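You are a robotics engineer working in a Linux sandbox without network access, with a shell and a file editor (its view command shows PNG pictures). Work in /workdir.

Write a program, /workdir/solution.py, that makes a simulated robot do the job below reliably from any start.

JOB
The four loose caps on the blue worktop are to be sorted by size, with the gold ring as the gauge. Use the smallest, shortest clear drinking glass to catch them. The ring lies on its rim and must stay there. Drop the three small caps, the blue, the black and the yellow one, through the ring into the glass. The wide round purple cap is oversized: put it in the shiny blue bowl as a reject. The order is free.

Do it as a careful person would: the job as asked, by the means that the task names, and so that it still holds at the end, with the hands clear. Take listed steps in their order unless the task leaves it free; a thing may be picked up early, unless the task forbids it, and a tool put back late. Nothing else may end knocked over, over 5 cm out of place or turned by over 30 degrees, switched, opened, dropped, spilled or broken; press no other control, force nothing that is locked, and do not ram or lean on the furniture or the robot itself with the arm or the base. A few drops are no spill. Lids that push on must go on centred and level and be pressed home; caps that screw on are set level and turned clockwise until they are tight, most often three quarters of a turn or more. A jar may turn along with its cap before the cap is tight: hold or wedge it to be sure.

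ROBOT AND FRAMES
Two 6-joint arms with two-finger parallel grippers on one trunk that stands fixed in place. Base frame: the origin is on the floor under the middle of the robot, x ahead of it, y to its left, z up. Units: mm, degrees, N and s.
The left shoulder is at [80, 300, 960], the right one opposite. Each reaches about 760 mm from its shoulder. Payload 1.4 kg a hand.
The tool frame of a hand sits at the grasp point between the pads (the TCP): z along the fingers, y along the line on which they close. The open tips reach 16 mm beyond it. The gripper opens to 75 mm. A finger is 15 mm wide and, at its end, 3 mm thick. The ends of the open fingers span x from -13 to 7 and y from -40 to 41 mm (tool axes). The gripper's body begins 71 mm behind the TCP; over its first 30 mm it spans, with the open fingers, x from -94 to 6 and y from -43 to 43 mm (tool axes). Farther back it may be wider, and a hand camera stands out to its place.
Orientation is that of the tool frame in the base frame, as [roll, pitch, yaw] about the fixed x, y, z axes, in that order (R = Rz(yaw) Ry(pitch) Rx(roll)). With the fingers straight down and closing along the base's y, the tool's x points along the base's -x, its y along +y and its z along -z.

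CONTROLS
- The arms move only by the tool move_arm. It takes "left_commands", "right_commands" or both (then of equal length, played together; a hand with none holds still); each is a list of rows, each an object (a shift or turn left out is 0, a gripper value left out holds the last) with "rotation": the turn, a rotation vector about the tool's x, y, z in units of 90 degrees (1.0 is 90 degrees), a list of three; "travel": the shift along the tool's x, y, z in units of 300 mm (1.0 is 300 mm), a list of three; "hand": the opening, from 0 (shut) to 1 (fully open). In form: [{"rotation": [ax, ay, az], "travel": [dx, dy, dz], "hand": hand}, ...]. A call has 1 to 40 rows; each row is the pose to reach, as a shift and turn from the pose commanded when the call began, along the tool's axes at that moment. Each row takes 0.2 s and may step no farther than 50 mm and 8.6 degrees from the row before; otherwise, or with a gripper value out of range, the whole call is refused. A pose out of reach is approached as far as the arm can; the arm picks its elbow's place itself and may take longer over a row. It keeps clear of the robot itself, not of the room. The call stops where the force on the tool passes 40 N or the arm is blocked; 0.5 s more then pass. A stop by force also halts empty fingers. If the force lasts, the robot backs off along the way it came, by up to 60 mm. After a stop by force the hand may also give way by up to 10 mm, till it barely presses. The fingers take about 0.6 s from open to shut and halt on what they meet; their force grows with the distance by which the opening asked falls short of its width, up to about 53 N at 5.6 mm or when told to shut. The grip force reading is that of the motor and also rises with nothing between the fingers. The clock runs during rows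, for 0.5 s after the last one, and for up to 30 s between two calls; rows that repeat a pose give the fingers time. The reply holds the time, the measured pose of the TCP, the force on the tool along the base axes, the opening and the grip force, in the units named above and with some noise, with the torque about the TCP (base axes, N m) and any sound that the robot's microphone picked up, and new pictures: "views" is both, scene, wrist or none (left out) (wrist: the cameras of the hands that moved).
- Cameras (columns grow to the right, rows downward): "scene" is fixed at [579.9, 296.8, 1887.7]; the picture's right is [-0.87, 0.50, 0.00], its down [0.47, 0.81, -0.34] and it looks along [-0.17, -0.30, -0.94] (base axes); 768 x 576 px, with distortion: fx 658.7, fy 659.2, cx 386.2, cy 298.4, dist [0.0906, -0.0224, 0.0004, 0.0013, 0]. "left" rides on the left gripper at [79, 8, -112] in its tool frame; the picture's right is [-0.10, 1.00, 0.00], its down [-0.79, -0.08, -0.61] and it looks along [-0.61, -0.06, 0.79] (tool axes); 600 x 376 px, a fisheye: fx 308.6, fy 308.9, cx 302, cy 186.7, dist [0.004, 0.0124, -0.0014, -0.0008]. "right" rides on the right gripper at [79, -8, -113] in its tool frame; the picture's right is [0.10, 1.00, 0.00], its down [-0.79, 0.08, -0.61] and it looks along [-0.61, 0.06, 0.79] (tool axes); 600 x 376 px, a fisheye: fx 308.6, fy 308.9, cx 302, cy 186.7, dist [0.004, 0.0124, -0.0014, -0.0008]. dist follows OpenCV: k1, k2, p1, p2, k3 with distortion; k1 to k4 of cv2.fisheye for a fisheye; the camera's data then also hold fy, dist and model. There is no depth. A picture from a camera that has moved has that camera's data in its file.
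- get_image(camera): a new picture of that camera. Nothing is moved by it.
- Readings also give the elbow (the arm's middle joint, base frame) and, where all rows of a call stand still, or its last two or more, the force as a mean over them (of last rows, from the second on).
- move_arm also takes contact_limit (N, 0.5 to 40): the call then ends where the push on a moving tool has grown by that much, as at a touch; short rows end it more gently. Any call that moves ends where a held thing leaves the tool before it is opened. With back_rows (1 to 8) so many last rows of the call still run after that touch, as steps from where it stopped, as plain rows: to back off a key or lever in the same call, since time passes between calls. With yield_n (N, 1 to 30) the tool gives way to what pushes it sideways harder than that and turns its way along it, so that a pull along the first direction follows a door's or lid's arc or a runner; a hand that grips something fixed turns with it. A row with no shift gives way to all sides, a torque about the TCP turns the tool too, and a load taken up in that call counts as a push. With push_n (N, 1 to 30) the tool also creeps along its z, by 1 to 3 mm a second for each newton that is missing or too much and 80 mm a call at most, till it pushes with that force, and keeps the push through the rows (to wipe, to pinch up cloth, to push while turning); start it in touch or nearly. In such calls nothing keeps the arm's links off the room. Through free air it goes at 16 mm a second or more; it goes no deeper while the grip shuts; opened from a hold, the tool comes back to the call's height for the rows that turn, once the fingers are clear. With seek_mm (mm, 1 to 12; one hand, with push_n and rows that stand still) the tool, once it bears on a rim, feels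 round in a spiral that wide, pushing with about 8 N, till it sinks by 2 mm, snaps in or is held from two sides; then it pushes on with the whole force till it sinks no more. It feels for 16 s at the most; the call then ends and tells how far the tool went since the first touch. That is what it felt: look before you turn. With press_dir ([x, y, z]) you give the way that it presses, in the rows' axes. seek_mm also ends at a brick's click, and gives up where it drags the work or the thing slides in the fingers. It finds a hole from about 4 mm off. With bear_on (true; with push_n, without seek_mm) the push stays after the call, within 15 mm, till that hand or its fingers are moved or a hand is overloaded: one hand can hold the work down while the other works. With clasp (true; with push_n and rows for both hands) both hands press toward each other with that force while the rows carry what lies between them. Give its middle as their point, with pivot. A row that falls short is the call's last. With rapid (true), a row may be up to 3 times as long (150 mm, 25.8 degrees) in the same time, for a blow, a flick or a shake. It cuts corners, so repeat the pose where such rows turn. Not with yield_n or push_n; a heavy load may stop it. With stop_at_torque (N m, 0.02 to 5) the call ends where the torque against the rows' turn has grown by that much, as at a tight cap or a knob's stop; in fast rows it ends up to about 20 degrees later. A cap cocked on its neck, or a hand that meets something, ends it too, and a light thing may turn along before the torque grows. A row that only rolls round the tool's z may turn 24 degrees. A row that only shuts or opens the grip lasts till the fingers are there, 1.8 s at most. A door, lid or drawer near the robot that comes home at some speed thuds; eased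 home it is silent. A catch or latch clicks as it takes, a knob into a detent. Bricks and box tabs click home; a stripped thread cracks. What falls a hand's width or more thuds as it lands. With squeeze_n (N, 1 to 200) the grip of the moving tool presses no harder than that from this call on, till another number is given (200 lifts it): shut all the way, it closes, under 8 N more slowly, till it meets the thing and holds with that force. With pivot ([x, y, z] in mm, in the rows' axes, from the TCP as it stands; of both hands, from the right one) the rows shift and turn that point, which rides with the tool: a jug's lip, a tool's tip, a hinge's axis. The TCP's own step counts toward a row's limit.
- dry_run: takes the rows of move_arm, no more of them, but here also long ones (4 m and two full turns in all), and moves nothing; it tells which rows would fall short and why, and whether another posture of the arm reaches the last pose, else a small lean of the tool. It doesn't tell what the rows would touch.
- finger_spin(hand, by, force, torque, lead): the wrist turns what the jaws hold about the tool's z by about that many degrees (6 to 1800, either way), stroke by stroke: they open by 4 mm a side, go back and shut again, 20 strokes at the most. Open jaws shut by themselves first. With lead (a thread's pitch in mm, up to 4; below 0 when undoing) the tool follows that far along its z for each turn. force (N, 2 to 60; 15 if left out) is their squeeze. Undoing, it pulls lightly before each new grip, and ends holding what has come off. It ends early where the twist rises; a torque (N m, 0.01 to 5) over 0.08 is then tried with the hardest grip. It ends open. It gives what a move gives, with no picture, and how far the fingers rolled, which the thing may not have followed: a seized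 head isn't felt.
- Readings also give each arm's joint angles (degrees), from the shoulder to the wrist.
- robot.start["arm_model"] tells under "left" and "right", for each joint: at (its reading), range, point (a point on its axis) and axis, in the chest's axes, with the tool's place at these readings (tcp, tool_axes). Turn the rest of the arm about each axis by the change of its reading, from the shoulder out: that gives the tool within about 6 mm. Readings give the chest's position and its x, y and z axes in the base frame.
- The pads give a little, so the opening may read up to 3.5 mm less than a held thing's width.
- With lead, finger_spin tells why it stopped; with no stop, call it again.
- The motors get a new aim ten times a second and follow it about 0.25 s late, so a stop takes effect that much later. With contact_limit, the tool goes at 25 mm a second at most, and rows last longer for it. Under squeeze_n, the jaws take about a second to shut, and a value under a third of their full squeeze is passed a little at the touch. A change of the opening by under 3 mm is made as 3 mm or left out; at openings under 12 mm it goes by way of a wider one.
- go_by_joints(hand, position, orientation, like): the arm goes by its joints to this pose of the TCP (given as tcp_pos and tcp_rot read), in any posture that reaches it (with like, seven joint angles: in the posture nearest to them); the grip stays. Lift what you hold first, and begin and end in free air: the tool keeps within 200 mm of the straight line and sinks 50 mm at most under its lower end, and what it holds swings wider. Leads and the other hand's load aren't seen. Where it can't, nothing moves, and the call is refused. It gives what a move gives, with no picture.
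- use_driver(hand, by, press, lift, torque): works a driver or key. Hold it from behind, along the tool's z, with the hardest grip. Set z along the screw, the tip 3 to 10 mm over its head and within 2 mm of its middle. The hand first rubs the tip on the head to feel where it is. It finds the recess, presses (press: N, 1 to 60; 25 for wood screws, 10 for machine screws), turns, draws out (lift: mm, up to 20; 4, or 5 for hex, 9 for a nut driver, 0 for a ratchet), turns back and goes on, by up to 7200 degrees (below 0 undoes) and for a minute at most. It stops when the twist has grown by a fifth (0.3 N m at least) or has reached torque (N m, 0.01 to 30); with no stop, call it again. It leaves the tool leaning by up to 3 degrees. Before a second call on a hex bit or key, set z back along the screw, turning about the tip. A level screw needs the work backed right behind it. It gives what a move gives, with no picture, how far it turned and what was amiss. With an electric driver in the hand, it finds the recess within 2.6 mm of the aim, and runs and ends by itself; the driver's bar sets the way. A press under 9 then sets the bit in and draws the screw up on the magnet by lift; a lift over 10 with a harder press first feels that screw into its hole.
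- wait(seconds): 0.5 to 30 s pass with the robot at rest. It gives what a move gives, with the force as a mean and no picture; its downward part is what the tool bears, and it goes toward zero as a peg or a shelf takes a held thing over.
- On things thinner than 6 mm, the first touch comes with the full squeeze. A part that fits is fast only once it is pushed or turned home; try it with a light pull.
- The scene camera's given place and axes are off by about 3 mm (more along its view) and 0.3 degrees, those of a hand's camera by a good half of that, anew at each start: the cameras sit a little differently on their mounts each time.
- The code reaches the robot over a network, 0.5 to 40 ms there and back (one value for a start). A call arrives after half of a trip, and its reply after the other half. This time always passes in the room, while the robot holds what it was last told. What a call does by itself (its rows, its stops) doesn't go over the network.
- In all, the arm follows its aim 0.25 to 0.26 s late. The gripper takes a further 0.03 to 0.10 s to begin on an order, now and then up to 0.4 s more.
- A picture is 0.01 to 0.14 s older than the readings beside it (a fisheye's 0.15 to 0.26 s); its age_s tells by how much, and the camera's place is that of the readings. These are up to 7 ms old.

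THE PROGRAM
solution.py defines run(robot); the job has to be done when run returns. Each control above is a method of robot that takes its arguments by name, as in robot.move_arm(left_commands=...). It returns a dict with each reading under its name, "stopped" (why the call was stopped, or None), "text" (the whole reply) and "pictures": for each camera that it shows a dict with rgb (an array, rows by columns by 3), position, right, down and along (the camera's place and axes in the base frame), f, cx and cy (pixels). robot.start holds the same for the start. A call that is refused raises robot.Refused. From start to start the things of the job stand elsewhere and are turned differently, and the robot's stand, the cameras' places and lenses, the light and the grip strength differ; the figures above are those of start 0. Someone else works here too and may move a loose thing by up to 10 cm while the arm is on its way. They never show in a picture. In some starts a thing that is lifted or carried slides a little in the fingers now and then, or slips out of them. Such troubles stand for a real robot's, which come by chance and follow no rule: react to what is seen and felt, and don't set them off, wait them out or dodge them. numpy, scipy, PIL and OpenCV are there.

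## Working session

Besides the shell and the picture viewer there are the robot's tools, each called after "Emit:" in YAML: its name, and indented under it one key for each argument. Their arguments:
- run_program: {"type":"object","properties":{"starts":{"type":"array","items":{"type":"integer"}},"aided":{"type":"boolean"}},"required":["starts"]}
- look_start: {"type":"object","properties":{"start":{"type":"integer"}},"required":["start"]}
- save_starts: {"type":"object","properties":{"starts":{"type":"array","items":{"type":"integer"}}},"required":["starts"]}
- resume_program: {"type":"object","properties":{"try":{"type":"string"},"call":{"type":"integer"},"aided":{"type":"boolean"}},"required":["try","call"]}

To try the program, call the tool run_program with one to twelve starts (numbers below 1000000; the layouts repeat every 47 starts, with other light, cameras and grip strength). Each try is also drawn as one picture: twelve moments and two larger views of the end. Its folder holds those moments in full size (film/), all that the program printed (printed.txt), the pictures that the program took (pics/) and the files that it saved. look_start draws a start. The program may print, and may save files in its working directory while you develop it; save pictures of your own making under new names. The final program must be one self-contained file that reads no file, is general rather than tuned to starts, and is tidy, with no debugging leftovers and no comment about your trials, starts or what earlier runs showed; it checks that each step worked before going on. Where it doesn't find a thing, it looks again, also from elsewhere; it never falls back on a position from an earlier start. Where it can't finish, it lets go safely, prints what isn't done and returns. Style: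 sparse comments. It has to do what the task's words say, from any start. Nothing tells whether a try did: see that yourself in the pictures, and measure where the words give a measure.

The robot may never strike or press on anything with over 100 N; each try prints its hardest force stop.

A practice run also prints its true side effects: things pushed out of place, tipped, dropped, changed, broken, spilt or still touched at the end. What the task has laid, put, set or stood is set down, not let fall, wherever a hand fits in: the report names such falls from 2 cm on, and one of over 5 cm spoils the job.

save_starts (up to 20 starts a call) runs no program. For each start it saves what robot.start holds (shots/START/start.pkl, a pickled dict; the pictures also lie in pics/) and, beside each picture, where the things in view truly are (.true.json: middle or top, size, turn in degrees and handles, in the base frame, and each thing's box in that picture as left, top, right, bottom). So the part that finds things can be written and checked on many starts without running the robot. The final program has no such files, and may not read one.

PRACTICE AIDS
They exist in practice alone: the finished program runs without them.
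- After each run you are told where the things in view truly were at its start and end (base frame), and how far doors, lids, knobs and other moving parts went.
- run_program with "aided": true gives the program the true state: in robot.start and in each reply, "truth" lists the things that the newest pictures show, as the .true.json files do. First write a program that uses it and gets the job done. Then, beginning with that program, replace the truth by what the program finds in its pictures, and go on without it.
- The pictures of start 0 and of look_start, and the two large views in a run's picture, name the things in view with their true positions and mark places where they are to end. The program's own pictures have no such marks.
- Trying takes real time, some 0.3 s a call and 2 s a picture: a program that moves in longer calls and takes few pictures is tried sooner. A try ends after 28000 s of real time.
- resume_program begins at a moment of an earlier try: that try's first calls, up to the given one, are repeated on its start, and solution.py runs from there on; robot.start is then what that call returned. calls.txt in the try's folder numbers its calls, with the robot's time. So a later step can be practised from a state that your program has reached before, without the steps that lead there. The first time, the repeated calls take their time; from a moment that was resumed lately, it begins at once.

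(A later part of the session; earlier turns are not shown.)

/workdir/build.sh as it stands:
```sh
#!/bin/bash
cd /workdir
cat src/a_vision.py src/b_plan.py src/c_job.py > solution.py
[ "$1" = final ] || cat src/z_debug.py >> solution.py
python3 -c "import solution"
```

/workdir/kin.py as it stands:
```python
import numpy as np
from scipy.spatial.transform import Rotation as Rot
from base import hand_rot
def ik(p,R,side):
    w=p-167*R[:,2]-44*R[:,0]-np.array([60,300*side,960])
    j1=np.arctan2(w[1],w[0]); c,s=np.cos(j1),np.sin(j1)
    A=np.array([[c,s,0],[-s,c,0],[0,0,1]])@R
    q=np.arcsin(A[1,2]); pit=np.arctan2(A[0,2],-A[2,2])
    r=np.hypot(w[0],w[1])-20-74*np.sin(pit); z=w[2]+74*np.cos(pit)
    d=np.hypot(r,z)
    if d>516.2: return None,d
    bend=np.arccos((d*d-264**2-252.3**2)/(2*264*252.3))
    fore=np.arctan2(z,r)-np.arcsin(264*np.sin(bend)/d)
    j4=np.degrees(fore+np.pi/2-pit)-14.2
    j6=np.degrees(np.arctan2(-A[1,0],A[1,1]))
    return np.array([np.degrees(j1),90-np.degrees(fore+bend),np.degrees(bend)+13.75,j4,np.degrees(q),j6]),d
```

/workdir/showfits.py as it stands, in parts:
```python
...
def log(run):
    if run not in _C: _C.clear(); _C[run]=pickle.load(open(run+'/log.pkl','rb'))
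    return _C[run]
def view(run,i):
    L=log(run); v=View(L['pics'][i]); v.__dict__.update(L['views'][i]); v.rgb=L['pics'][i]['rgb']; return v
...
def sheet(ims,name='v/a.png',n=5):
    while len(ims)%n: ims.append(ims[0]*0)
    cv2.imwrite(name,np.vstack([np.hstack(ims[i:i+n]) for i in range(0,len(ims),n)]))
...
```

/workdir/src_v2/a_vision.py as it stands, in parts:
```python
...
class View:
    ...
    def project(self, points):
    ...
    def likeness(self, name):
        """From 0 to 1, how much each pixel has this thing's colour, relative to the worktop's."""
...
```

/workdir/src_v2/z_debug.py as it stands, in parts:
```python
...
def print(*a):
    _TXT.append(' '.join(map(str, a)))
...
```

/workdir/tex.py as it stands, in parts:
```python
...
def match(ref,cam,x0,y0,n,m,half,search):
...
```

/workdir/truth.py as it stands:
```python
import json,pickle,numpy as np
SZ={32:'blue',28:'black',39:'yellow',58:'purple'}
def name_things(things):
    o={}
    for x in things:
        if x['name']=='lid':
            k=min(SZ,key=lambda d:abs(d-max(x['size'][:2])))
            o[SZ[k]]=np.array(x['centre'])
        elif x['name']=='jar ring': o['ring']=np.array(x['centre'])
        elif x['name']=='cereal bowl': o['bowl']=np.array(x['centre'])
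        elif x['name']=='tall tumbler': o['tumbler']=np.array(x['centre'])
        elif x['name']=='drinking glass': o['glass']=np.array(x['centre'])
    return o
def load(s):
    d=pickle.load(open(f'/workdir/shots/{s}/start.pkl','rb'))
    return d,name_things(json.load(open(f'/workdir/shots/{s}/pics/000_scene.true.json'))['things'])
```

View /workdir/v/a.png

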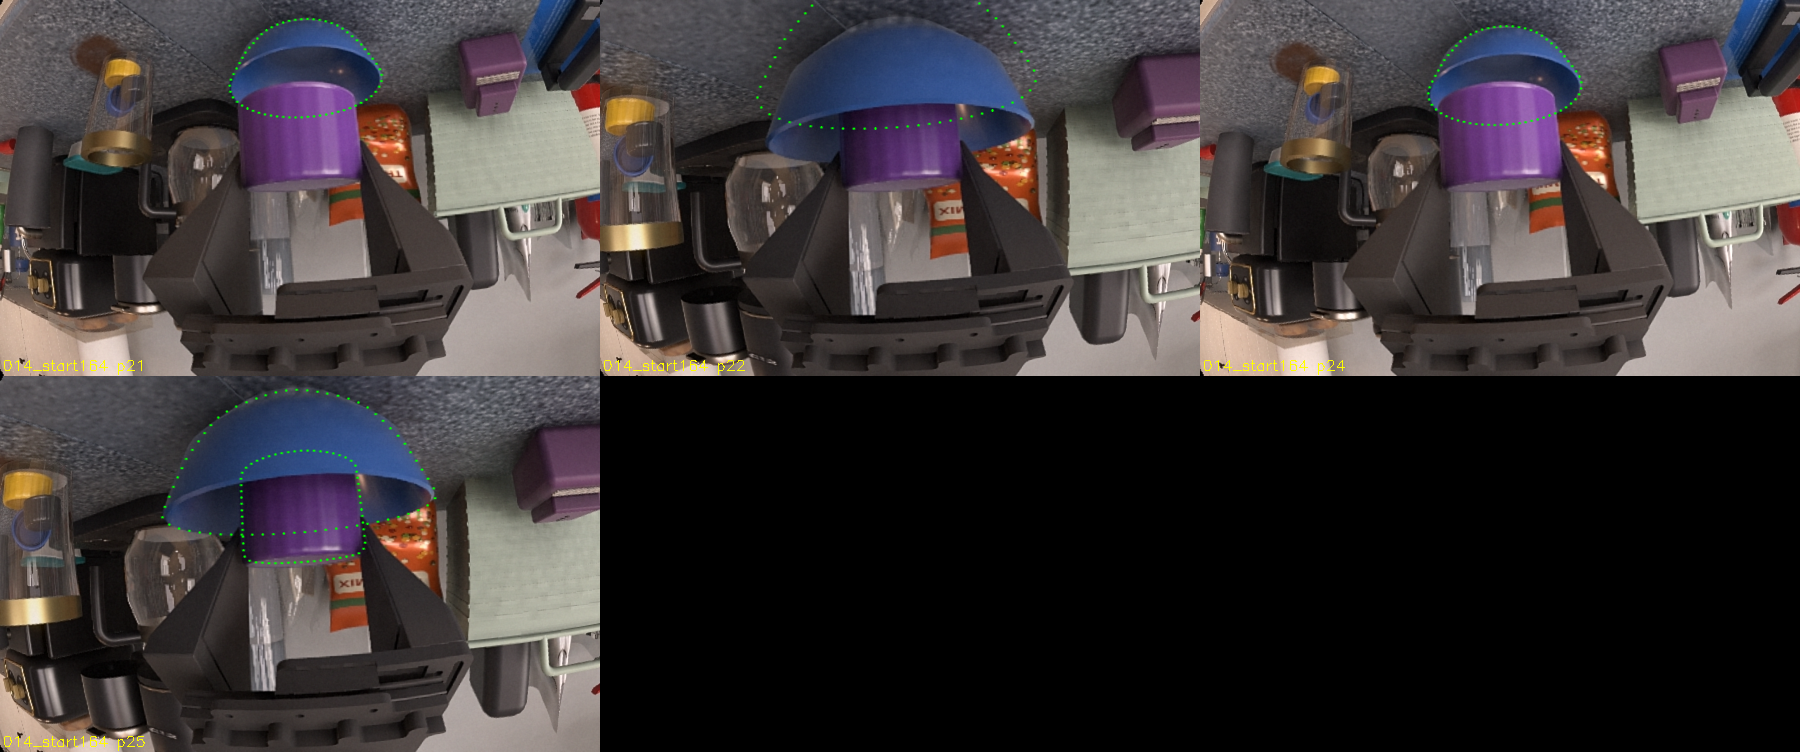

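```bash
cd /workdir && sed -n 106,124p runs/014_start164/calls.txt; cat > solution.py <<'EOF'
import time, numpy as np
np.set_printoptions(precision=1, suppress=True, linewidth=200)
def run(robot):
    print(robot.start.get('left_tcp_pos'))
    z=[]
    for i in range(24):
        p=robot.get_image(camera='left')['pictures']['left']
        z.append(p['position'][2]); time.sleep(0.1)
    print(np.array(z))
    z=[]
    for i in range(12):
        r=robot.wait(seconds=0.5); z.append((r['clock'],r['left_tcp_pos'][2]))
    print(np.array(z).T)
EOF
```

```text
106 169.1 s get_image
107 173.2 s move_arm
108 174.7 s move_arm
109 174.7 s get_image
110 176.7 s move_arm
111 178.6 s move_arm
112 178.6 s get_image
113 180.1 s move_arm
114 180.1 s get_image
115 184.0 s move_arm
116 185.8 s move_arm
117 185.8 s get_image
118 188.2 s move_arm
119 189.9 s move_arm
120 191.4 s move_arm
121 193.2 s move_arm
122 194.7 s move_arm
123 196.4 s move_arm
124 197.7 s move_arm
```

Emit:
resume_program:
  try: "014_start164"
  call: 116

```text
start 164: the program ran to its end; ended at 201 s after 36 calls; force stops 0; side effects: laundry detergent/cap is still touched; picture: runs/015_start164/film.png
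truly, at the start (base frame, mm): lid middle [640.0, -140.0, 923.0], turned -180.0 degrees; glass top [634.0, -56.0, 921.0], turned -28.0 degrees; lid middle [560.0, -150.0, 923.0], turned -180.0 degrees; lid middle [590.0, -220.0, 923.0], turned -180.0 degrees; lid middle [550.0, 90.0, 934.0], turned -180.0 degrees; breakfast bowl top [698.0, 122.0, 920.0], turned 63.0 degrees; jar ring middle [634.0, -56.0, 1012.0], turned -28.0 degrees; jar gripper middle [620.0, -452.0, 927.0], turned -120.0 degrees; tall tumbler middle [650.0, -350.0, 994.0], turned -180.0 degrees; blue leaflet middle [680.0, 428.0, 914.0], its own corners [[850.0, 491.0, 914.0], [510.0, 490.0, 914.0], [510.0, 366.0, 914.0], [850.0, 366.0, 914.0]], 100% lying open; cross screwdriver middle [550.0, -610.0, 929.0], turned -96.0 degrees; drinking glass middle [634.0, -56.0, 959.0], turned -28.0 degrees; cereal bowl middle [698.0, 122.0, 942.0], turned 63.0 degrees; stapler arm middle [736.0, 425.0, 957.0], turned to -0.0 degrees (shut 0.0, open 6.0); narrow drawer middle [713.0, -461.0, 764.0], slid to 0.0 (shut 0.0, open 354.0); snack box middle [780.0, -342.0, 934.0], turned 180.0 degrees
truly, at the end (base frame, mm): lid middle [637.0, -66.0, 955.0], turned -161.0 degrees; glass top [634.0, -56.0, 921.0], turned -28.0 degrees; lid middle [637.0, -42.0, 948.0], turned -165.0 degrees; lid middle [687.0, 126.0, 995.0], turned -172.0 degrees; breakfast bowl top [698.0, 122.0, 920.0], turned 63.0 degrees; jar ring middle [634.0, -56.0, 1012.0], turned -28.0 degrees; cereal bowl middle [698.0, 122.0, 942.0], turned 63.0 degrees; candy wrapper middle [785.0, 110.0, 915.0], its own corners [[811.0, 179.0, 914.0], [726.0, 156.0, 914.0], [757.0, 41.0, 914.0], [843.0, 64.0, 914.0]], 100% lying open;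 drinking glass middle [634.0, -56.0, 959.0], turned -28.0 degrees; tool battery middle [795.0, 322.0, 943.0], turned -172.0 degrees; glass coffee pot middle [809.0, -99.0, 1006.0], turned -62.0 degrees; trail mix sack middle [943.0, 143.0, 1004.0], turned -150.0 degrees; stapler arm middle [736.0, 425.0, 957.0], turned to -0.0 degrees (shut 0.0, open 6.0); pouch of tea bags middle [970.0, 25.0, 1009.0], turned -180.0 degrees; blue leaflet middle [680.0, 428.0, 914.0], its own corners [[850.0, 491.0, 914.0], [510.0, 490.0, 914.0], [510.0, 366.0, 914.0], [850.0, 366.0, 914.0]], 100% lying open; wide drawer middle [711.0, -69.0, 761.0], slid to 0.0 (shut 0.0, open 354.0)
truly, parts that move: stapler arm turns from 0 (shut) to 6 (open) degrees: -0 at the start, -0 to -0 on the way, -0 at the end; narrow drawer slides from 0 (shut) to 354 (open) mm: 0 at the start, 0 to 0 on the way, 0 at the end; wide drawer slides from 0 (shut) to 354 (open) mm: 0 at the start, 0 to 0 on the way, 0 at the end; coffee maker pod lid turns from 0 (shut) to 95 (open) degrees: -0 at the start, -0 to -0 on the way, -0 at the end; coffee maker filter lid turns from 0 (shut) to 95 (open) degrees: -0 at the start, -0 to -0 on the way, -0 at the end
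[687.1, 121.4, 1020.0]
[1020.1 1019.9 1020.1 1020.9 1022.4 1022.4 1022.4 1022.4 1022.4 1022.4 1022.4 1022.4 1022.4 1022.5 1022.5 1022.5 1022.5 1022.5 1022.5 1022.5 1022.5 1022.5 1022.5 1022.5]
[[ 189.5  190.5  191.5  192.5  193.5  194.5  195.5  196.5  197.5  198.5  199.5  200.5]
 [1023.7 1023.8 1023.8 1023.9 1023.9 1024.  1024.  1024.1 1024.1 1024.1 1024.2 1024.2]]
```

Emit:
resume_program:
  try: "014_start164"
  call: 118

```text
start 164: the program ran to its end; ended at 203 s after 36 calls; force stops 0; side effects: laundry detergent/cap is still touched; picture: runs/016_start164/film.png
truly, at the start (base frame, mm): lid middle [640.0, -140.0, 923.0], turned -180.0 degrees; glass top [634.0, -56.0, 921.0], turned -28.0 degrees; lid middle [560.0, -150.0, 923.0], turned -180.0 degrees; lid middle [590.0, -220.0, 923.0], turned -180.0 degrees; lid middle [550.0, 90.0, 934.0], turned -180.0 degrees; breakfast bowl top [698.0, 122.0, 920.0], turned 63.0 degrees; jar ring middle [634.0, -56.0, 1012.0], turned -28.0 degrees; jar gripper middle [620.0, -452.0, 927.0], turned -120.0 degrees; tall tumbler middle [650.0, -350.0, 994.0], turned -180.0 degrees; blue leaflet middle [680.0, 428.0, 914.0], its own corners [[850.0, 491.0, 914.0], [510.0, 490.0, 914.0], [510.0, 366.0, 914.0], [850.0, 366.0, 914.0]], 100% lying open; cross screwdriver middle [550.0, -610.0, 929.0], turned -96.0 degrees; drinking glass middle [634.0, -56.0, 959.0], turned -28.0 degrees; cereal bowl middle [698.0, 122.0, 942.0], turned 63.0 degrees; stapler arm middle [736.0, 425.0, 957.0], turned to -0.0 degrees (shut 0.0, open 6.0); narrow drawer middle [713.0, -461.0, 764.0], slid to 0.0 (shut 0.0, open 354.0); snack box middle [780.0, -342.0, 934.0], turned 180.0 degrees
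truly, at the end (base frame, mm): lid middle [637.0, -66.0, 955.0], turned -161.0 degrees; glass top [634.0, -56.0, 921.0], turned -28.0 degrees; lid middle [637.0, -42.0, 948.0], turned -165.0 degrees; lid middle [696.0, 123.0, 954.0], turned -172.0 degrees; breakfast bowl top [698.0, 122.0, 920.0], turned 63.0 degrees; jar ring middle [634.0, -56.0, 1012.0], turned -28.0 degrees; cereal bowl middle [698.0, 122.0, 942.0], turned 63.0 degrees; candy wrapper middle [785.0, 110.0, 915.0], its own corners [[811.0, 179.0, 914.0], [726.0, 156.0, 914.0], [757.0, 41.0, 914.0], [843.0, 64.0, 914.0]], 100% lying open; drinking glass middle [634.0, -56.0, 959.0], turned -28.0 degrees; tool battery middle [795.0, 322.0, 943.0], turned -172.0 degrees; glass coffee pot middle [809.0, -99.0, 1006.0], turned -62.0 degrees; trail mix sack middle [943.0, 143.0, 1004.0], turned -150.0 degrees; wide drawer middle [711.0, -69.0, 761.0], slid to 0.0 (shut 0.0, open 354.0); pouch of tea bags middle [970.0, 25.0, 1009.0], turned -180.0 degrees; stapler arm middle [736.0, 425.0, 957.0], turned to -0.0 degrees (shut 0.0, open 6.0); blue leaflet middle [680.0, 428.0, 914.0], its own corners [[850.0, 491.0, 914.0], [510.0, 490.0, 914.0], [510.0, 366.0, 914.0], [850.0, 366.0, 914.0]], 100% lying open
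truly, parts that move: stapler arm turns from 0 (shut) to 6 (open) degrees: -0 at the start, -0 to -0 on the way, -0 at the end; narrow drawer slides from 0 (shut) to 354 (open) mm: 0 at the start, 0 to 0 on the way, 0 at the end; wide drawer slides from 0 (shut) to 354 (open) mm: 0 at the start, 0 to 0 on the way, 0 at the end
[696.2, 117.3, 984.1]
[988.2 989.  989.6 989.5 989.6 989.6 989.6 989.7 987.8 987.3 987.3 987.3 987.3 987.3 987.3 987.4 987.4 987.4 987.4 987.4 987.4 987.4 987.4 987.4]
[[192.  193.  194.  195.  196.  197.  198.  199.  200.  201.  202.  203. ]
 [983.5 983.6 983.7 983.7 983.8 983.9 984.  984.  984.1 984.2 984.3 984.4]]
```

```bash
cd /workdir && ./build.sh; cat t_fric.py | head -60; cat > t_off.py <<'EOF'
import sys,re,glob,numpy as np
np.set_printoptions(precision=1,suppress=True,linewidth=200)
vec=lambda s:np.array(list(map(float,s.split())))
rows=[]
for f in sorted(sum((glob.glob(f'runs/{a}*/log.txt') for a in sys.argv[1:]),[])):
    T=open(f).read().split('\n'); prev=None; kind=None; run=f.split('/')[1]
    for i,l in enumerate(T):
        if m:=re.match(r'pic (\d+) call (\d+) (left|right) +n=\d+ off \[(.*?)\] at \[(.*?)\] tilt (\d+)',l):
            off=vec(m[4]); nxt=[x for x in T[i+1:i+6] if 'TRUE' not in x][0]
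            if k:=re.match(r'  fit (\w+)',nxt):
                rows.append((k[1] if k[1] in('ring','bowl') else 'cap',run,m[1],slack,off-prev,off))
            prev=off
        if m:=re.match(r'  (plan|grasp \w+) \((\d+), (-?\d+)',l): slack=int(m[3])
for kind in('cap','ring','bowl'):
    R=[r for r in rows if r[0]==kind]; D=np.array([r[4] for r in R])
    print(kind,len(R),'xy',np.percentile(np.hypot(D[:,0],D[:,1]),[50,90,100]),'z',np.percentile(D[:,2],[0,10,50,90,100]))
    for r in sorted(R,key=lambda r:r[4][2])[:6]: print('   ',*r[1:])
EOF
python3 t_off.py 009 012 013 014
```

```text
import pickle,sys,numpy as np
from kin import ik
np.set_printoptions(precision=2,suppress=True,linewidth=200)
M=pickle.load(open(sys.argv[1]+'/log.pkl','rb'))['moves']; a,b=int(sys.argv[2]),int(sys.argv[3]); last=None
for name,cp,cr,rp,rr,q,f,call in M:
    s=1 if name=='left' else -1
    qc,_=ik(cp,cr,s); qr,_=ik(rp,rr,s)
    if qc is None or qr is None: last=None; continue
    if a<=call<=b and last is not None: print(call,'dcmd',qc-last[0],'moved',qr-last[1],'lag',qc-qr,'xyz',(cp-rp).round(1))
    last=qc,qr
cap 116 xy [1.7 3.2 9.7] z [-9.8 -5.7 -1.9  1.6  9.2]
    009_start6 20 78 [ 2.6  0.  -9.8] [ -0.8  19.5 -16.3]
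    013_start13 20 80 [ 2.6  1.1 -9.7] [  2.4   8.6 -15.3]
    013_start17 2 73 [ 4.4 -0.8 -9. ] [ -0.6  -9.6 -20.6]
    014_start170 2 80 [ 2.1  0.  -8.3] [  0.2 -13.3  -8.7]
    014_start166 20 77 [ 2.9  2.5 -8.2] [  0.   13.5 -14.3]
    014_start170 8 80 [ 1.6  2.2 -7.8] [ -0.  -13.7  -8.6]
ring 87 xy [0.9 1.6 2.3] z [-13.4  -1.    0.1   0.9   8.7]
    013_start19 10 10 [ -1.   -0.7 -13.4] [-1.6  7.2  6.8]
    013_start19 4 9 [-1.7  1.6 -1.9] [-3.5  9.8  7.9]
    013_start20 10 12 [ 0.  -0.2 -1.9] [-4.   9.2  1.2]
    014_start141 4 63 [ 0.8  0.1 -1.4] [-1.   3.2 -7.9]
    013_start20 4 11 [ 0.6 -1.1 -1.4] [-4.   9.   1.6]
    013_start20 16 12 [ 0.3 -0.2 -1.4] [-4.3 10.   0.9]
bowl 29 xy [1.1 3.2 6. ] z [-15.1  -3.7  -1.6   1.3   7.8]
    014_start164 25 9 [ -4.8   3.6 -15.1] [-10.1   9.3 -30.2]
    014_start166 22 14 [-2.4  2.1 -4.6] [ -4.5  10.9 -16.8]
    014_start165 22 79 [ 2.3  2.  -3.8] [ -1.1   3.1 -13.2]
    013_start14 22 10 [ 1.1  1.4 -3.7] [-3.7  7.7 -4.8]
    014_start141 24 78 [ 0.1  0.  -3.4] [-2.1  9.2 -4.9]
    014_start168 22 79 [-0.5 -0.4 -2.8] [-11.    0.4  -4.1]
```

```bash
cd /workdir && cat kin.py; python3 t_fric.py runs/014_start164 104 133; echo; grep -n "pic 9 \|pic 10 \|pic 11 " runs/013_start19/log.txt; python3 t_fric.py runs/013_start19 46 60
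```

```text
import numpy as np
from scipy.spatial.transform import Rotation as Rot
from base import hand_rot
def ik(p,R,side):
    w=p-167*R[:,2]-44*R[:,0]-np.array([60,300*side,960])
    j1=np.arctan2(w[1],w[0]); c,s=np.cos(j1),np.sin(j1)
    A=np.array([[c,s,0],[-s,c,0],[0,0,1]])@R
    q=np.arcsin(A[1,2]); pit=np.arctan2(A[0,2],-A[2,2])
    r=np.hypot(w[0],w[1])-20-74*np.sin(pit); z=w[2]+74*np.cos(pit)
    d=np.hypot(r,z)
    if d>516.2: return None,d
    bend=np.arccos((d*d-264**2-252.3**2)/(2*264*252.3))
    fore=np.arctan2(z,r)-np.arcsin(264*np.sin(bend)/d)
    j4=np.degrees(fore+np.pi/2-pit)-14.2
    j6=np.degrees(np.arctan2(-A[1,0],A[1,1]))
    return np.array([np.degrees(j1),90-np.degrees(fore+bend),np.degrees(bend)+13.75,j4,np.degrees(q),j6]),d
104 dcmd [  0.     2.08 -19.33  17.25   0.     0.  ] moved [ -0.05   0.42 -19.38  17.36   0.04  -0.01] lag [-0.13  1.07 -0.79  0.33  0.07  0.19] xyz [ 2.3 -2.2 -4.5]
105 dcmd [  7.56  20.06 -34.74  19.68  -0.13   0.04] moved [  7.7   19.05 -31.32  17.27  -0.23  -0.08] lag [-0.27  2.07 -4.21  2.75  0.17  0.31] xyz [-0.  -2.4  0.7]
107 dcmd [  0.52   9.76   0.82 -22.19  -0.06  -0.45] moved [ -0.02  10.55  -1.67 -20.4    0.24  -0.07] lag [ 0.26  1.28 -1.73  0.96 -0.13 -0.06] xyz [ 2.3  2.  -4.2]
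111 dcmd [ -7.72 -22.74  29.48   2.27  -0.01   0.2 ] moved [ -7.55 -22.78  29.14   1.54   0.12   0.03] lag [-0.19 -1.43  1.01  0.12  0.02  0.16] xyz [-5.8  0.7  4.9]
113 dcmd [  7.54  20.13 -34.81  19.68  -0.09   0.05] moved [  7.59  18.23 -32.98  19.05  -0.36  -0.21] lag [-0.24  0.48 -0.82  0.76  0.29  0.42] xyz [-1.  -1.5 -1.1]
115 dcmd [  0.28   9.28   0.69 -22.55   0.1   -0.25] moved [  0.14   8.12   1.74 -22.37   0.3    0.05] lag [-0.09  1.64 -1.88  0.58  0.08  0.12] xyz [ 3.2 -1.8 -5.8]
120 dcmd [ 0.02 -2.54  2.07 -1.52 -0.1  -0.13] moved [-0.02 -3.13  2.44 -1.6   0.08  0.11] lag [0. 0. 0. 0. 0. 0.] xyz [0. 0. 0.]
123 dcmd [ 0.08 -1.83  1.49 -1.56 -0.04 -0.02] moved [ 0.03 -1.71  1.26 -1.05  0.06  0.01] lag [ 0.05 -0.12  0.23 -0.5  -0.1  -0.04] xyz [1.1 0.  1.2]
124 dcmd [ 0.06  1.16 -0.57 -0.48 -0.11 -0.03] moved [ 0.09  0.72 -2.12 -0.6  -0.   -0.01] lag [ 0.02  0.31  1.78 -0.39 -0.21 -0.06] xyz [ -1.5   0.1 -15.3]
125 dcmd [-0.03  1.28 -0.41  1.23 -0.11 -0.03] moved [-0.01  2.65 -1.21  1.96 -0.06 -0.  ] lag [ 0.   -1.05  2.58 -1.11 -0.26 -0.08] xyz [-1.6 -0.2 -3.3]
126 dcmd [-0.02 -2.61  4.13 -2.82 -0.05 -0.02] moved [-0.05 -3.25  5.73 -3.68  0.04 -0.01] lag [ 0.03 -0.41  0.98 -0.26 -0.35 -0.09] xyz [-1.4 -0.2 -1.7]
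127 dcmd [ 0.03  0.48 -1.45  0.88 -0.09 -0.01] moved [-0.03  0.08  0.11  0.31 -0.05 -0.05] lag [ 0.08 -0.02 -0.58  0.32 -0.39 -0.05] xyz [ 0.1 -0.2  3.4]
128 dcmd [ 0.06  0.4  -1.49  0.49 -0.04  0.04] moved [ 0.1   0.15 -2.68  1.03 -0.   -0.02] lag [ 0.04  0.24  0.61 -0.22 -0.42  0.02] xyz [-0.4 -0.7 -6.4]
129 dcmd [-0.04  0.9  -0.58  0.59 -0.04  0.06] moved [-0.07  0.22 -0.81  0.39  0.05  0.04] lag [ 0.07  0.91  0.84 -0.02 -0.51  0.04] xyz [ -1.   -0.5 -16.3]
130 dcmd [ 0.02  0.96 -0.4   0.54 -0.09  0.02] moved [-0.04 -0.1   2.49 -0.78 -0.06  0.05] lag [ 0.13  1.97 -2.05  1.31 -0.54  0.02] xyz [  0.4  -0.2 -11.3]
131 dcmd [0. 0. 0. 0. 0. 0.] moved [ 0.01  0.93 -2.34  1.11 -0.01  0.  ] lag [ 0.12  1.04  0.29  0.2  -0.53  0.01] xyz [ -0.8   0.1 -14.4]
132 dcmd [-0.04 -0.95 -6.74  5.06  0.54 -0.04] moved [ 0.09  0.09 -6.45  5.26  0.01 -0.03] lag [0. 0. 0. 0. 0. 0.] xyz [0. 0. 0.]
133 dcmd [ -0.39 -31.06  19.98  24.     0.08   0.43] moved [ -0.36 -32.46  20.84  22.73   0.11   0.33] lag [-0.03  1.39 -0.86  1.27 -0.04  0.1 ] xyz [ 0.4 -0.6 -9.4]

49:pic 9 call 47 right  n=239 off [-0.6  7.9 20.2] at [ 598.  -73. 1096.] tilt 54 w 26.7
54:pic 10 call 54 right  n=178 off [-1.6  7.2  6.8] at [ 625.  -60. 1044.] tilt 54 w 26.7
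59:pic 11 call 65 right  n=775 off [1.6 8.6 6.2] at [ 494. -116. 1091.] tilt 36 w 39.7
46 dcmd [  6.17  18.15 -24.95  -1.2   -0.04  -0.11] moved [  6.1   19.88 -28.81   1.32  -0.21  -0.01] lag [ 0.19 -0.95  3.56 -2.38  0.07 -0.1 ] xyz [ 0.3  2.5 -7.9]
48 dcmd [-0.12  1.47  3.84 -7.74  0.15  0.25] moved [-0.   -0.06  8.13 -9.77 -0.01  0.09] lag [ 0.07  0.58 -0.73 -0.35  0.23  0.06] xyz [2.5 2.5 0.1]
49 dcmd [ 0.08  2.94 -3.03 -0.41  0.22  0.05] moved [-0.03  3.39 -4.53  0.74  0.41  0.07] lag [ 0.18  0.13  0.78 -1.51  0.04  0.04] xyz [ 2.7  3.3 -2.5]
50 dcmd [ 0.11 -0.63  2.03 -1.51 -0.19 -0.02] moved [ 0.05 -0.51  1.69 -1.99 -0.12 -0.05] lag [ 0.24  0.01  1.12 -1.03 -0.03  0.08] xyz [ 0.3  2.8 -5. ]
51 dcmd [ 0.06 -0.18  0.49  0.39 -0.06  0.03] moved [ 0.08 -0.31  1.99 -0.79 -0.03  0.1 ] lag [ 0.22  0.14 -0.38  0.15 -0.07  0.01] xyz [-0.4  2.1  0.8]
52 dcmd [-0.02 -0.11 -0.77  0.68 -0.04 -0.06] moved [-0.    0.07 -0.37  0.5  -0.18 -0.06] lag [ 0.2  -0.04 -0.78  0.33  0.07  0.  ] xyz [-0.6  2.3  4.9]
53 dcmd [-0.02 -0.15 -0.47  0.22  0.14 -0.01] moved [ 0.04 -0.1  -0.32 -0.08  0.16  0.02] lag [ 0.14 -0.08 -0.93  0.62  0.05 -0.03] xyz [-1.1  1.4  5.6]
55 dcmd [-0.07  0.73 -1.62 -0.72 -0.03 -0.17] moved [-0.08  0.72 -2.37  0.26  0.11 -0.05] lag [ 0.15 -0.06 -0.18 -0.35 -0.09 -0.15] xyz [0.7 1.8 3. ]
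56 dcmd [ 0.01  0.21  0.08 -0.5  -0.14 -0.12] moved [-0.01  0.01 -0.03 -0.09 -0.07 -0.06] lag [ 0.16  0.14 -0.08 -0.77 -0.16 -0.21] xyz [2.  2.4 1.4]
57 dcmd [ 0.01  0.21  0.07 -0.39 -0.07 -0.06] moved [ 0.04 -0.47  1.95 -2.18 -0.04  0.02] lag [ 0.14  0.82 -1.95  1.02 -0.19 -0.29] xyz [0.7 1.5 2.3]
58 dcmd [-0.02  0.56 -1.45  1.48 -0.03 -0.08] moved [ 0.05  0.81 -2.63  2.14 -0.13 -0.38] lag [ 0.06  0.57 -0.77  0.36 -0.09  0.02] xyz [ 0.7  0.7 -1.6]
59 dcmd [-0.08 -0.09  0.65 -0.27  0.1   0.3 ] moved [-0.09 -0.28  0.57 -0.29  0.07  0.05] lag [ 0.07  0.77 -0.7   0.37 -0.06  0.26] xyz [ 0.8  0.8 -4.2]
60 dcmd [0.01 0.2  0.06 0.02 0.03 0.25] moved [ 0.06  0.56  0.24 -0.01 -0.01  0.4 ] lag [ 0.02  0.41 -0.87  0.4  -0.03  0.11] xyz [0.7 0.3 0.7]
```

```bash
cd /workdir && cat > t_err.py <<'EOF'
import pickle,glob,sys,numpy as np
np.set_printoptions(precision=1,suppress=True,linewidth=200)
rows=[]
for f in sorted(sum((glob.glob(f'runs/{a}*/log.pkl') for a in sys.argv[1:]),[])):
    M=pickle.load(open(f,'rb'))['moves']
    for a,b in zip(M,M[1:]):
        if a[0]!=b[0] or b[7]-a[7]>2: continue
        dc=b[1]-a[1]
        if np.linalg.norm(dc)<25 and np.linalg.norm(b[1]-b[3])>0:
            bend=b[5][3]-13.75; e=(b[3]-a[3])-dc
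            rows.append((516.3*(1-np.cos(np.radians(bend/2))),e[2],np.hypot(*e[:2]),b[3][2]-b[1][2]))
R=np.array(rows)
for lo,hi in ((0,3),(3,6),(6,10),(10,15),(15,22),(22,35),(35,60),(60,300)):
    r=R[(R[:,0]>=lo)&(R[:,0]<hi)]
    if len(r): print(lo,hi,len(r),'dz err',np.percentile(r[:,1],[0,5,50,95,100]),'xy',np.percentile(r[:,2],[50,100]),'read-cmd z',np.percentile(r[:,3],[0,5,50,95,100]))
EOF
python3 t_err.py 009 012 013 014; cat t_plan.py
```

```text
0 3 11 dz err [-18.2 -15.1   9.9  15.6  16.5] xy [1.1 4. ] read-cmd z [-19.1 -11.7   3.3  15.8  16.3]
3 6 30 dz err [-12.2  -9.1  -1.3   8.5  16.6] xy [0.9 3.1] read-cmd z [-12.   -9.8  -0.4   6.2   8.8]
6 10 126 dz err [-22.  -10.4  -0.1   4.9  11.1] xy [0.8 3.6] read-cmd z [-16.2 -10.3   2.1   6.9  19.3]
10 15 183 dz err [-20.   -8.8   0.    7.8  15.8] xy [1.  4.1] read-cmd z [-13.7  -9.3   2.1   6.3   9.2]
15 22 98 dz err [-17.9  -9.2  -0.5   4.3  13.4] xy [1.  4.2] read-cmd z [-12.8 -11.2   0.3   6.5   8.5]
22 35 144 dz err [-11.2  -5.6  -0.5   7.3  16.2] xy [1.  5.8] read-cmd z [-11.1  -9.2   2.8   8.7  10.5]
35 60 139 dz err [-17.7  -5.1  -0.2   4.8  13.6] xy [0.8 4.9] read-cmd z [-10.3  -6.1   3.8   8.5   9.3]
60 300 575 dz err [-5.2 -3.6 -0.4  2.3  6.3] xy [0.8 3.9] read-cmd z [-10.   -1.9   5.    7.6   8.7]
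import sys,time
exec(open('src/a_vision.py').read()+open('src/b_plan.py').read())
from truth import load
class Rb: pass
tl=lambda p:round(np.degrees(np.arccos(-p.rotation[2,2])))
hd=lambda p:np.degrees(np.arctan2(-p.rotation[0,1],p.rotation[1,1]))
def room(arm,poses,obs,opening):
    pts=hand_points(opening)
    if arm.held: pts=np.vstack([pts,arm.held.points()])
    return round(clearance(np.vstack([a.toward(b,t).carry(pts) for a,b in zip(poses,poses[1:]) for t in np.linspace(0,1,11)]),obs))
for s in map(int,sys.argv[1:]) if sys.argv[1:] else range(47):
    d,o=load(s); rb=Rb(); rb.start=d
    T={k:Thing(k,o[k].astype(float)) for k in SIZES}
    arms={h:Arm(rb,h) for h in SIDE}; line=''; t0=time.time()
    for k in GOAL:
        cap=T.pop(k); arm=arms['left' if k=='purple' else 'right']; goal=T[GOAL[k]]; arm.held=None; obs=list(T.values())
        g=plan_grasp(arm,cap,obs,np.interp(arm.distance(goal), [640, 700], [44, 53]))
        if g is None: line+=f'{k} NONE '; continue
        r=room(arm,[g.at,g.hover,g.above],obs,g.opening); r1=room(arm,[arm.viewpoint(cap.centre),g.above],obs,g.opening)
        arm.held=Thing(k,g.at.rotation.T@(cap.centre-g.at.position),g.at.rotation.T@UP)
        vp=arm.viewpoint(goal.centre); sw=round(hd(g.at)-arm.bearing(cap.centre))
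        p=plan_set_down(arm,goal,[T['ring']],g.tilt) if k=='purple' else plan_drop(arm,goal,g.tilt)
        r2=room(arm,[g.above,vp,p[0]],obs,g.width); r3=room(arm,p,[t for t in obs if t is not goal],g.width+13)
        fall=held_at(p[-1],arm.held).centre[2]-940 if k=='purple' else 0
        if min(r,r1,r2,r3)<17 or abs(sw)>17 or fall>10: line+=f'{k} tilt {g.tilt} swing {sw} open {g.opening} rooms {r},{r1},{r2},{r3} fall {fall:.0f}; '
    if line: print(s,line,round(time.time()-t0,1))
```

```bash
cd /workdir && grep -B2 -A3 "inside blue 0.[0-3]" runs/01[34]*/log.txt | grep -v TRUE | cut -c1-150; grep -A3 "NOT LOC" runs/014_start166/log.txt
```

```text
runs/013_start16/log.txt-pic 17 call 81 right  n=715 off [-1.   0.1  2. ] at [ 417. -126. 1088.] tilt 28 w 43.7
runs/013_start16/log.txt:  inside blue 0.32
runs/013_start16/log.txt-pic 18 call 84 scene
runs/013_start16/log.txt-  grasp purple (44, 80, 24)
runs/013_start16/log.txt-pic 19 call 86 left  n=954 off [-3.5  5.9 -5.5] at [ 426.  111. 1093.] tilt 25 w 75.0
--
runs/013_start17/log.txt-pic 17 call 92 right  n=828 off [  0.  -15.1 -14.1] at [ 450.  -86. 1098.] tilt 30 w 43.7
runs/013_start17/log.txt:  inside blue 0.31
runs/013_start17/log.txt-pic 18 call 95 scene
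runs/013_start17/log.txt-  grasp purple (44, 60, 24)
runs/013_start17/log.txt-pic 19 call 97 left  n=794 off [-5.3  5.5  1.5] at [ 453.  152. 1100.] tilt 28 w 75.0
--
runs/013_start22/log.txt-pic 17 call 90 right  n=703 off [ 8.1  0.9 -7.7] at [ 465. -111. 1091.] tilt 30 w 43.3
runs/013_start22/log.txt:  inside blue 0.36
runs/013_start22/log.txt-pic 18 call 93 scene
runs/013_start22/log.txt-  grasp purple (44, 80, 48)
runs/013_start22/log.txt-pic 19 call 95 left  n=593 off [ 0.3  2.5 -0.6] at [ 429.  147. 1098.] tilt 27 w 75.0
--
runs/014_start141/log.txt-  settled [-1.2  0.1 -1.8] call 87
runs/014_start141/log.txt-pic 17 call 91 right  n=852 off [-1.3  1.8 -3.5] at [ 417.  -98. 1100.] tilt 25 w 43.8
runs/014_start141/log.txt:  inside blue 0.05
runs/014_start141/log.txt-pic 18 call 93 right  n=616 off [-1.8  2.1 -5.2] at [ 433. -154. 1092.] tilt 28 w 43.8
runs/014_start141/log.txt:  inside blue 0.0
runs/014_start141/log.txt-pic 19 call 95 right  n=1220 off [ 0.2  1.7 -2.5] at [ 393.  -55. 1100.] tilt 32 w 43.8
runs/014_start141/log.txt:  inside blue 0.38
runs/014_start141/log.txt-pic 20 call 98 scene
runs/014_start141/log.txt-  grasp purple (44, 80, 38)
runs/014_start141/log.txt-pic 21 call 100 left  n=961 off [-2.  12.  -0.9] at [ 390.  159. 1095.] tilt 21 w 75.1
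--
runs/014_start173/log.txt-  settled [ 1.1  0.3 -1.1] call 76
runs/014_start173/log.txt-pic 17 call 80 right  n=987 off [-4.  -1.2  5.2] at [ 433. -155. 1096.] tilt 24 w 43.9
runs/014_start173/log.txt:  inside blue 0.22
runs/014_start173/log.txt-pic 18 call 82 right  n=646 off [-4.  -2.9  6.1] at [ 446. -204. 1092.] tilt 28 w 43.9
runs/014_start173/log.txt-  inside blue 0.77
runs/014_start173/log.txt-pic 19 call 85 scene
pic 23 call 103 left NOT LOCATED n=0 off [ -4.5  10.9 -16.8] at [ 541.  242. 1095.] tilt 36 w 70.2
  inside purple 0.53
pic 24 call 106 scene
All four caps are sorted.
```

```bash
cd /workdir && cat > t_in2.py <<'EOF'
from showfits import *
ims=[]
for a in sys.argv[1:]:
    run,pics=a.split(':'); run='runs/'+run.replace('_','_start')
    for i in map(int,pics.split(',')):
        v=view(run,i); l=[l for l in log(run)['fits'] if l['pic']==i and l['kind']=='inside'][0]
        c=v.project(np.r_[l['guess'][:2],965]); s=2.0
        M=np.array([[s,0,120-s*c[0]],[0,s,150-s*c[1]]])
        im=cv2.warpAffine(np.ascontiguousarray(v.rgb[:,:,::-1]),M,(240,300),flags=cv2.INTER_CUBIC)
        lk=cv2.warpAffine((v.likeness(l['name'])*255).astype(np.uint8),M,(240,300))
        cv2.putText(im,f"{run[9:]} p{i} {l['score']:.2f}",(2,14),0,.45,(0,255,255),1)
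        ims.append(np.vstack([im,cv2.cvtColor(lk,cv2.COLOR_GRAY2BGR)]))
sheet(ims,n=len(ims))
EOF
python3 t_in2.py 014_141:17,18,19 014_173:17,18 013_17:17 014_166:23
```

```text
(no output)
```

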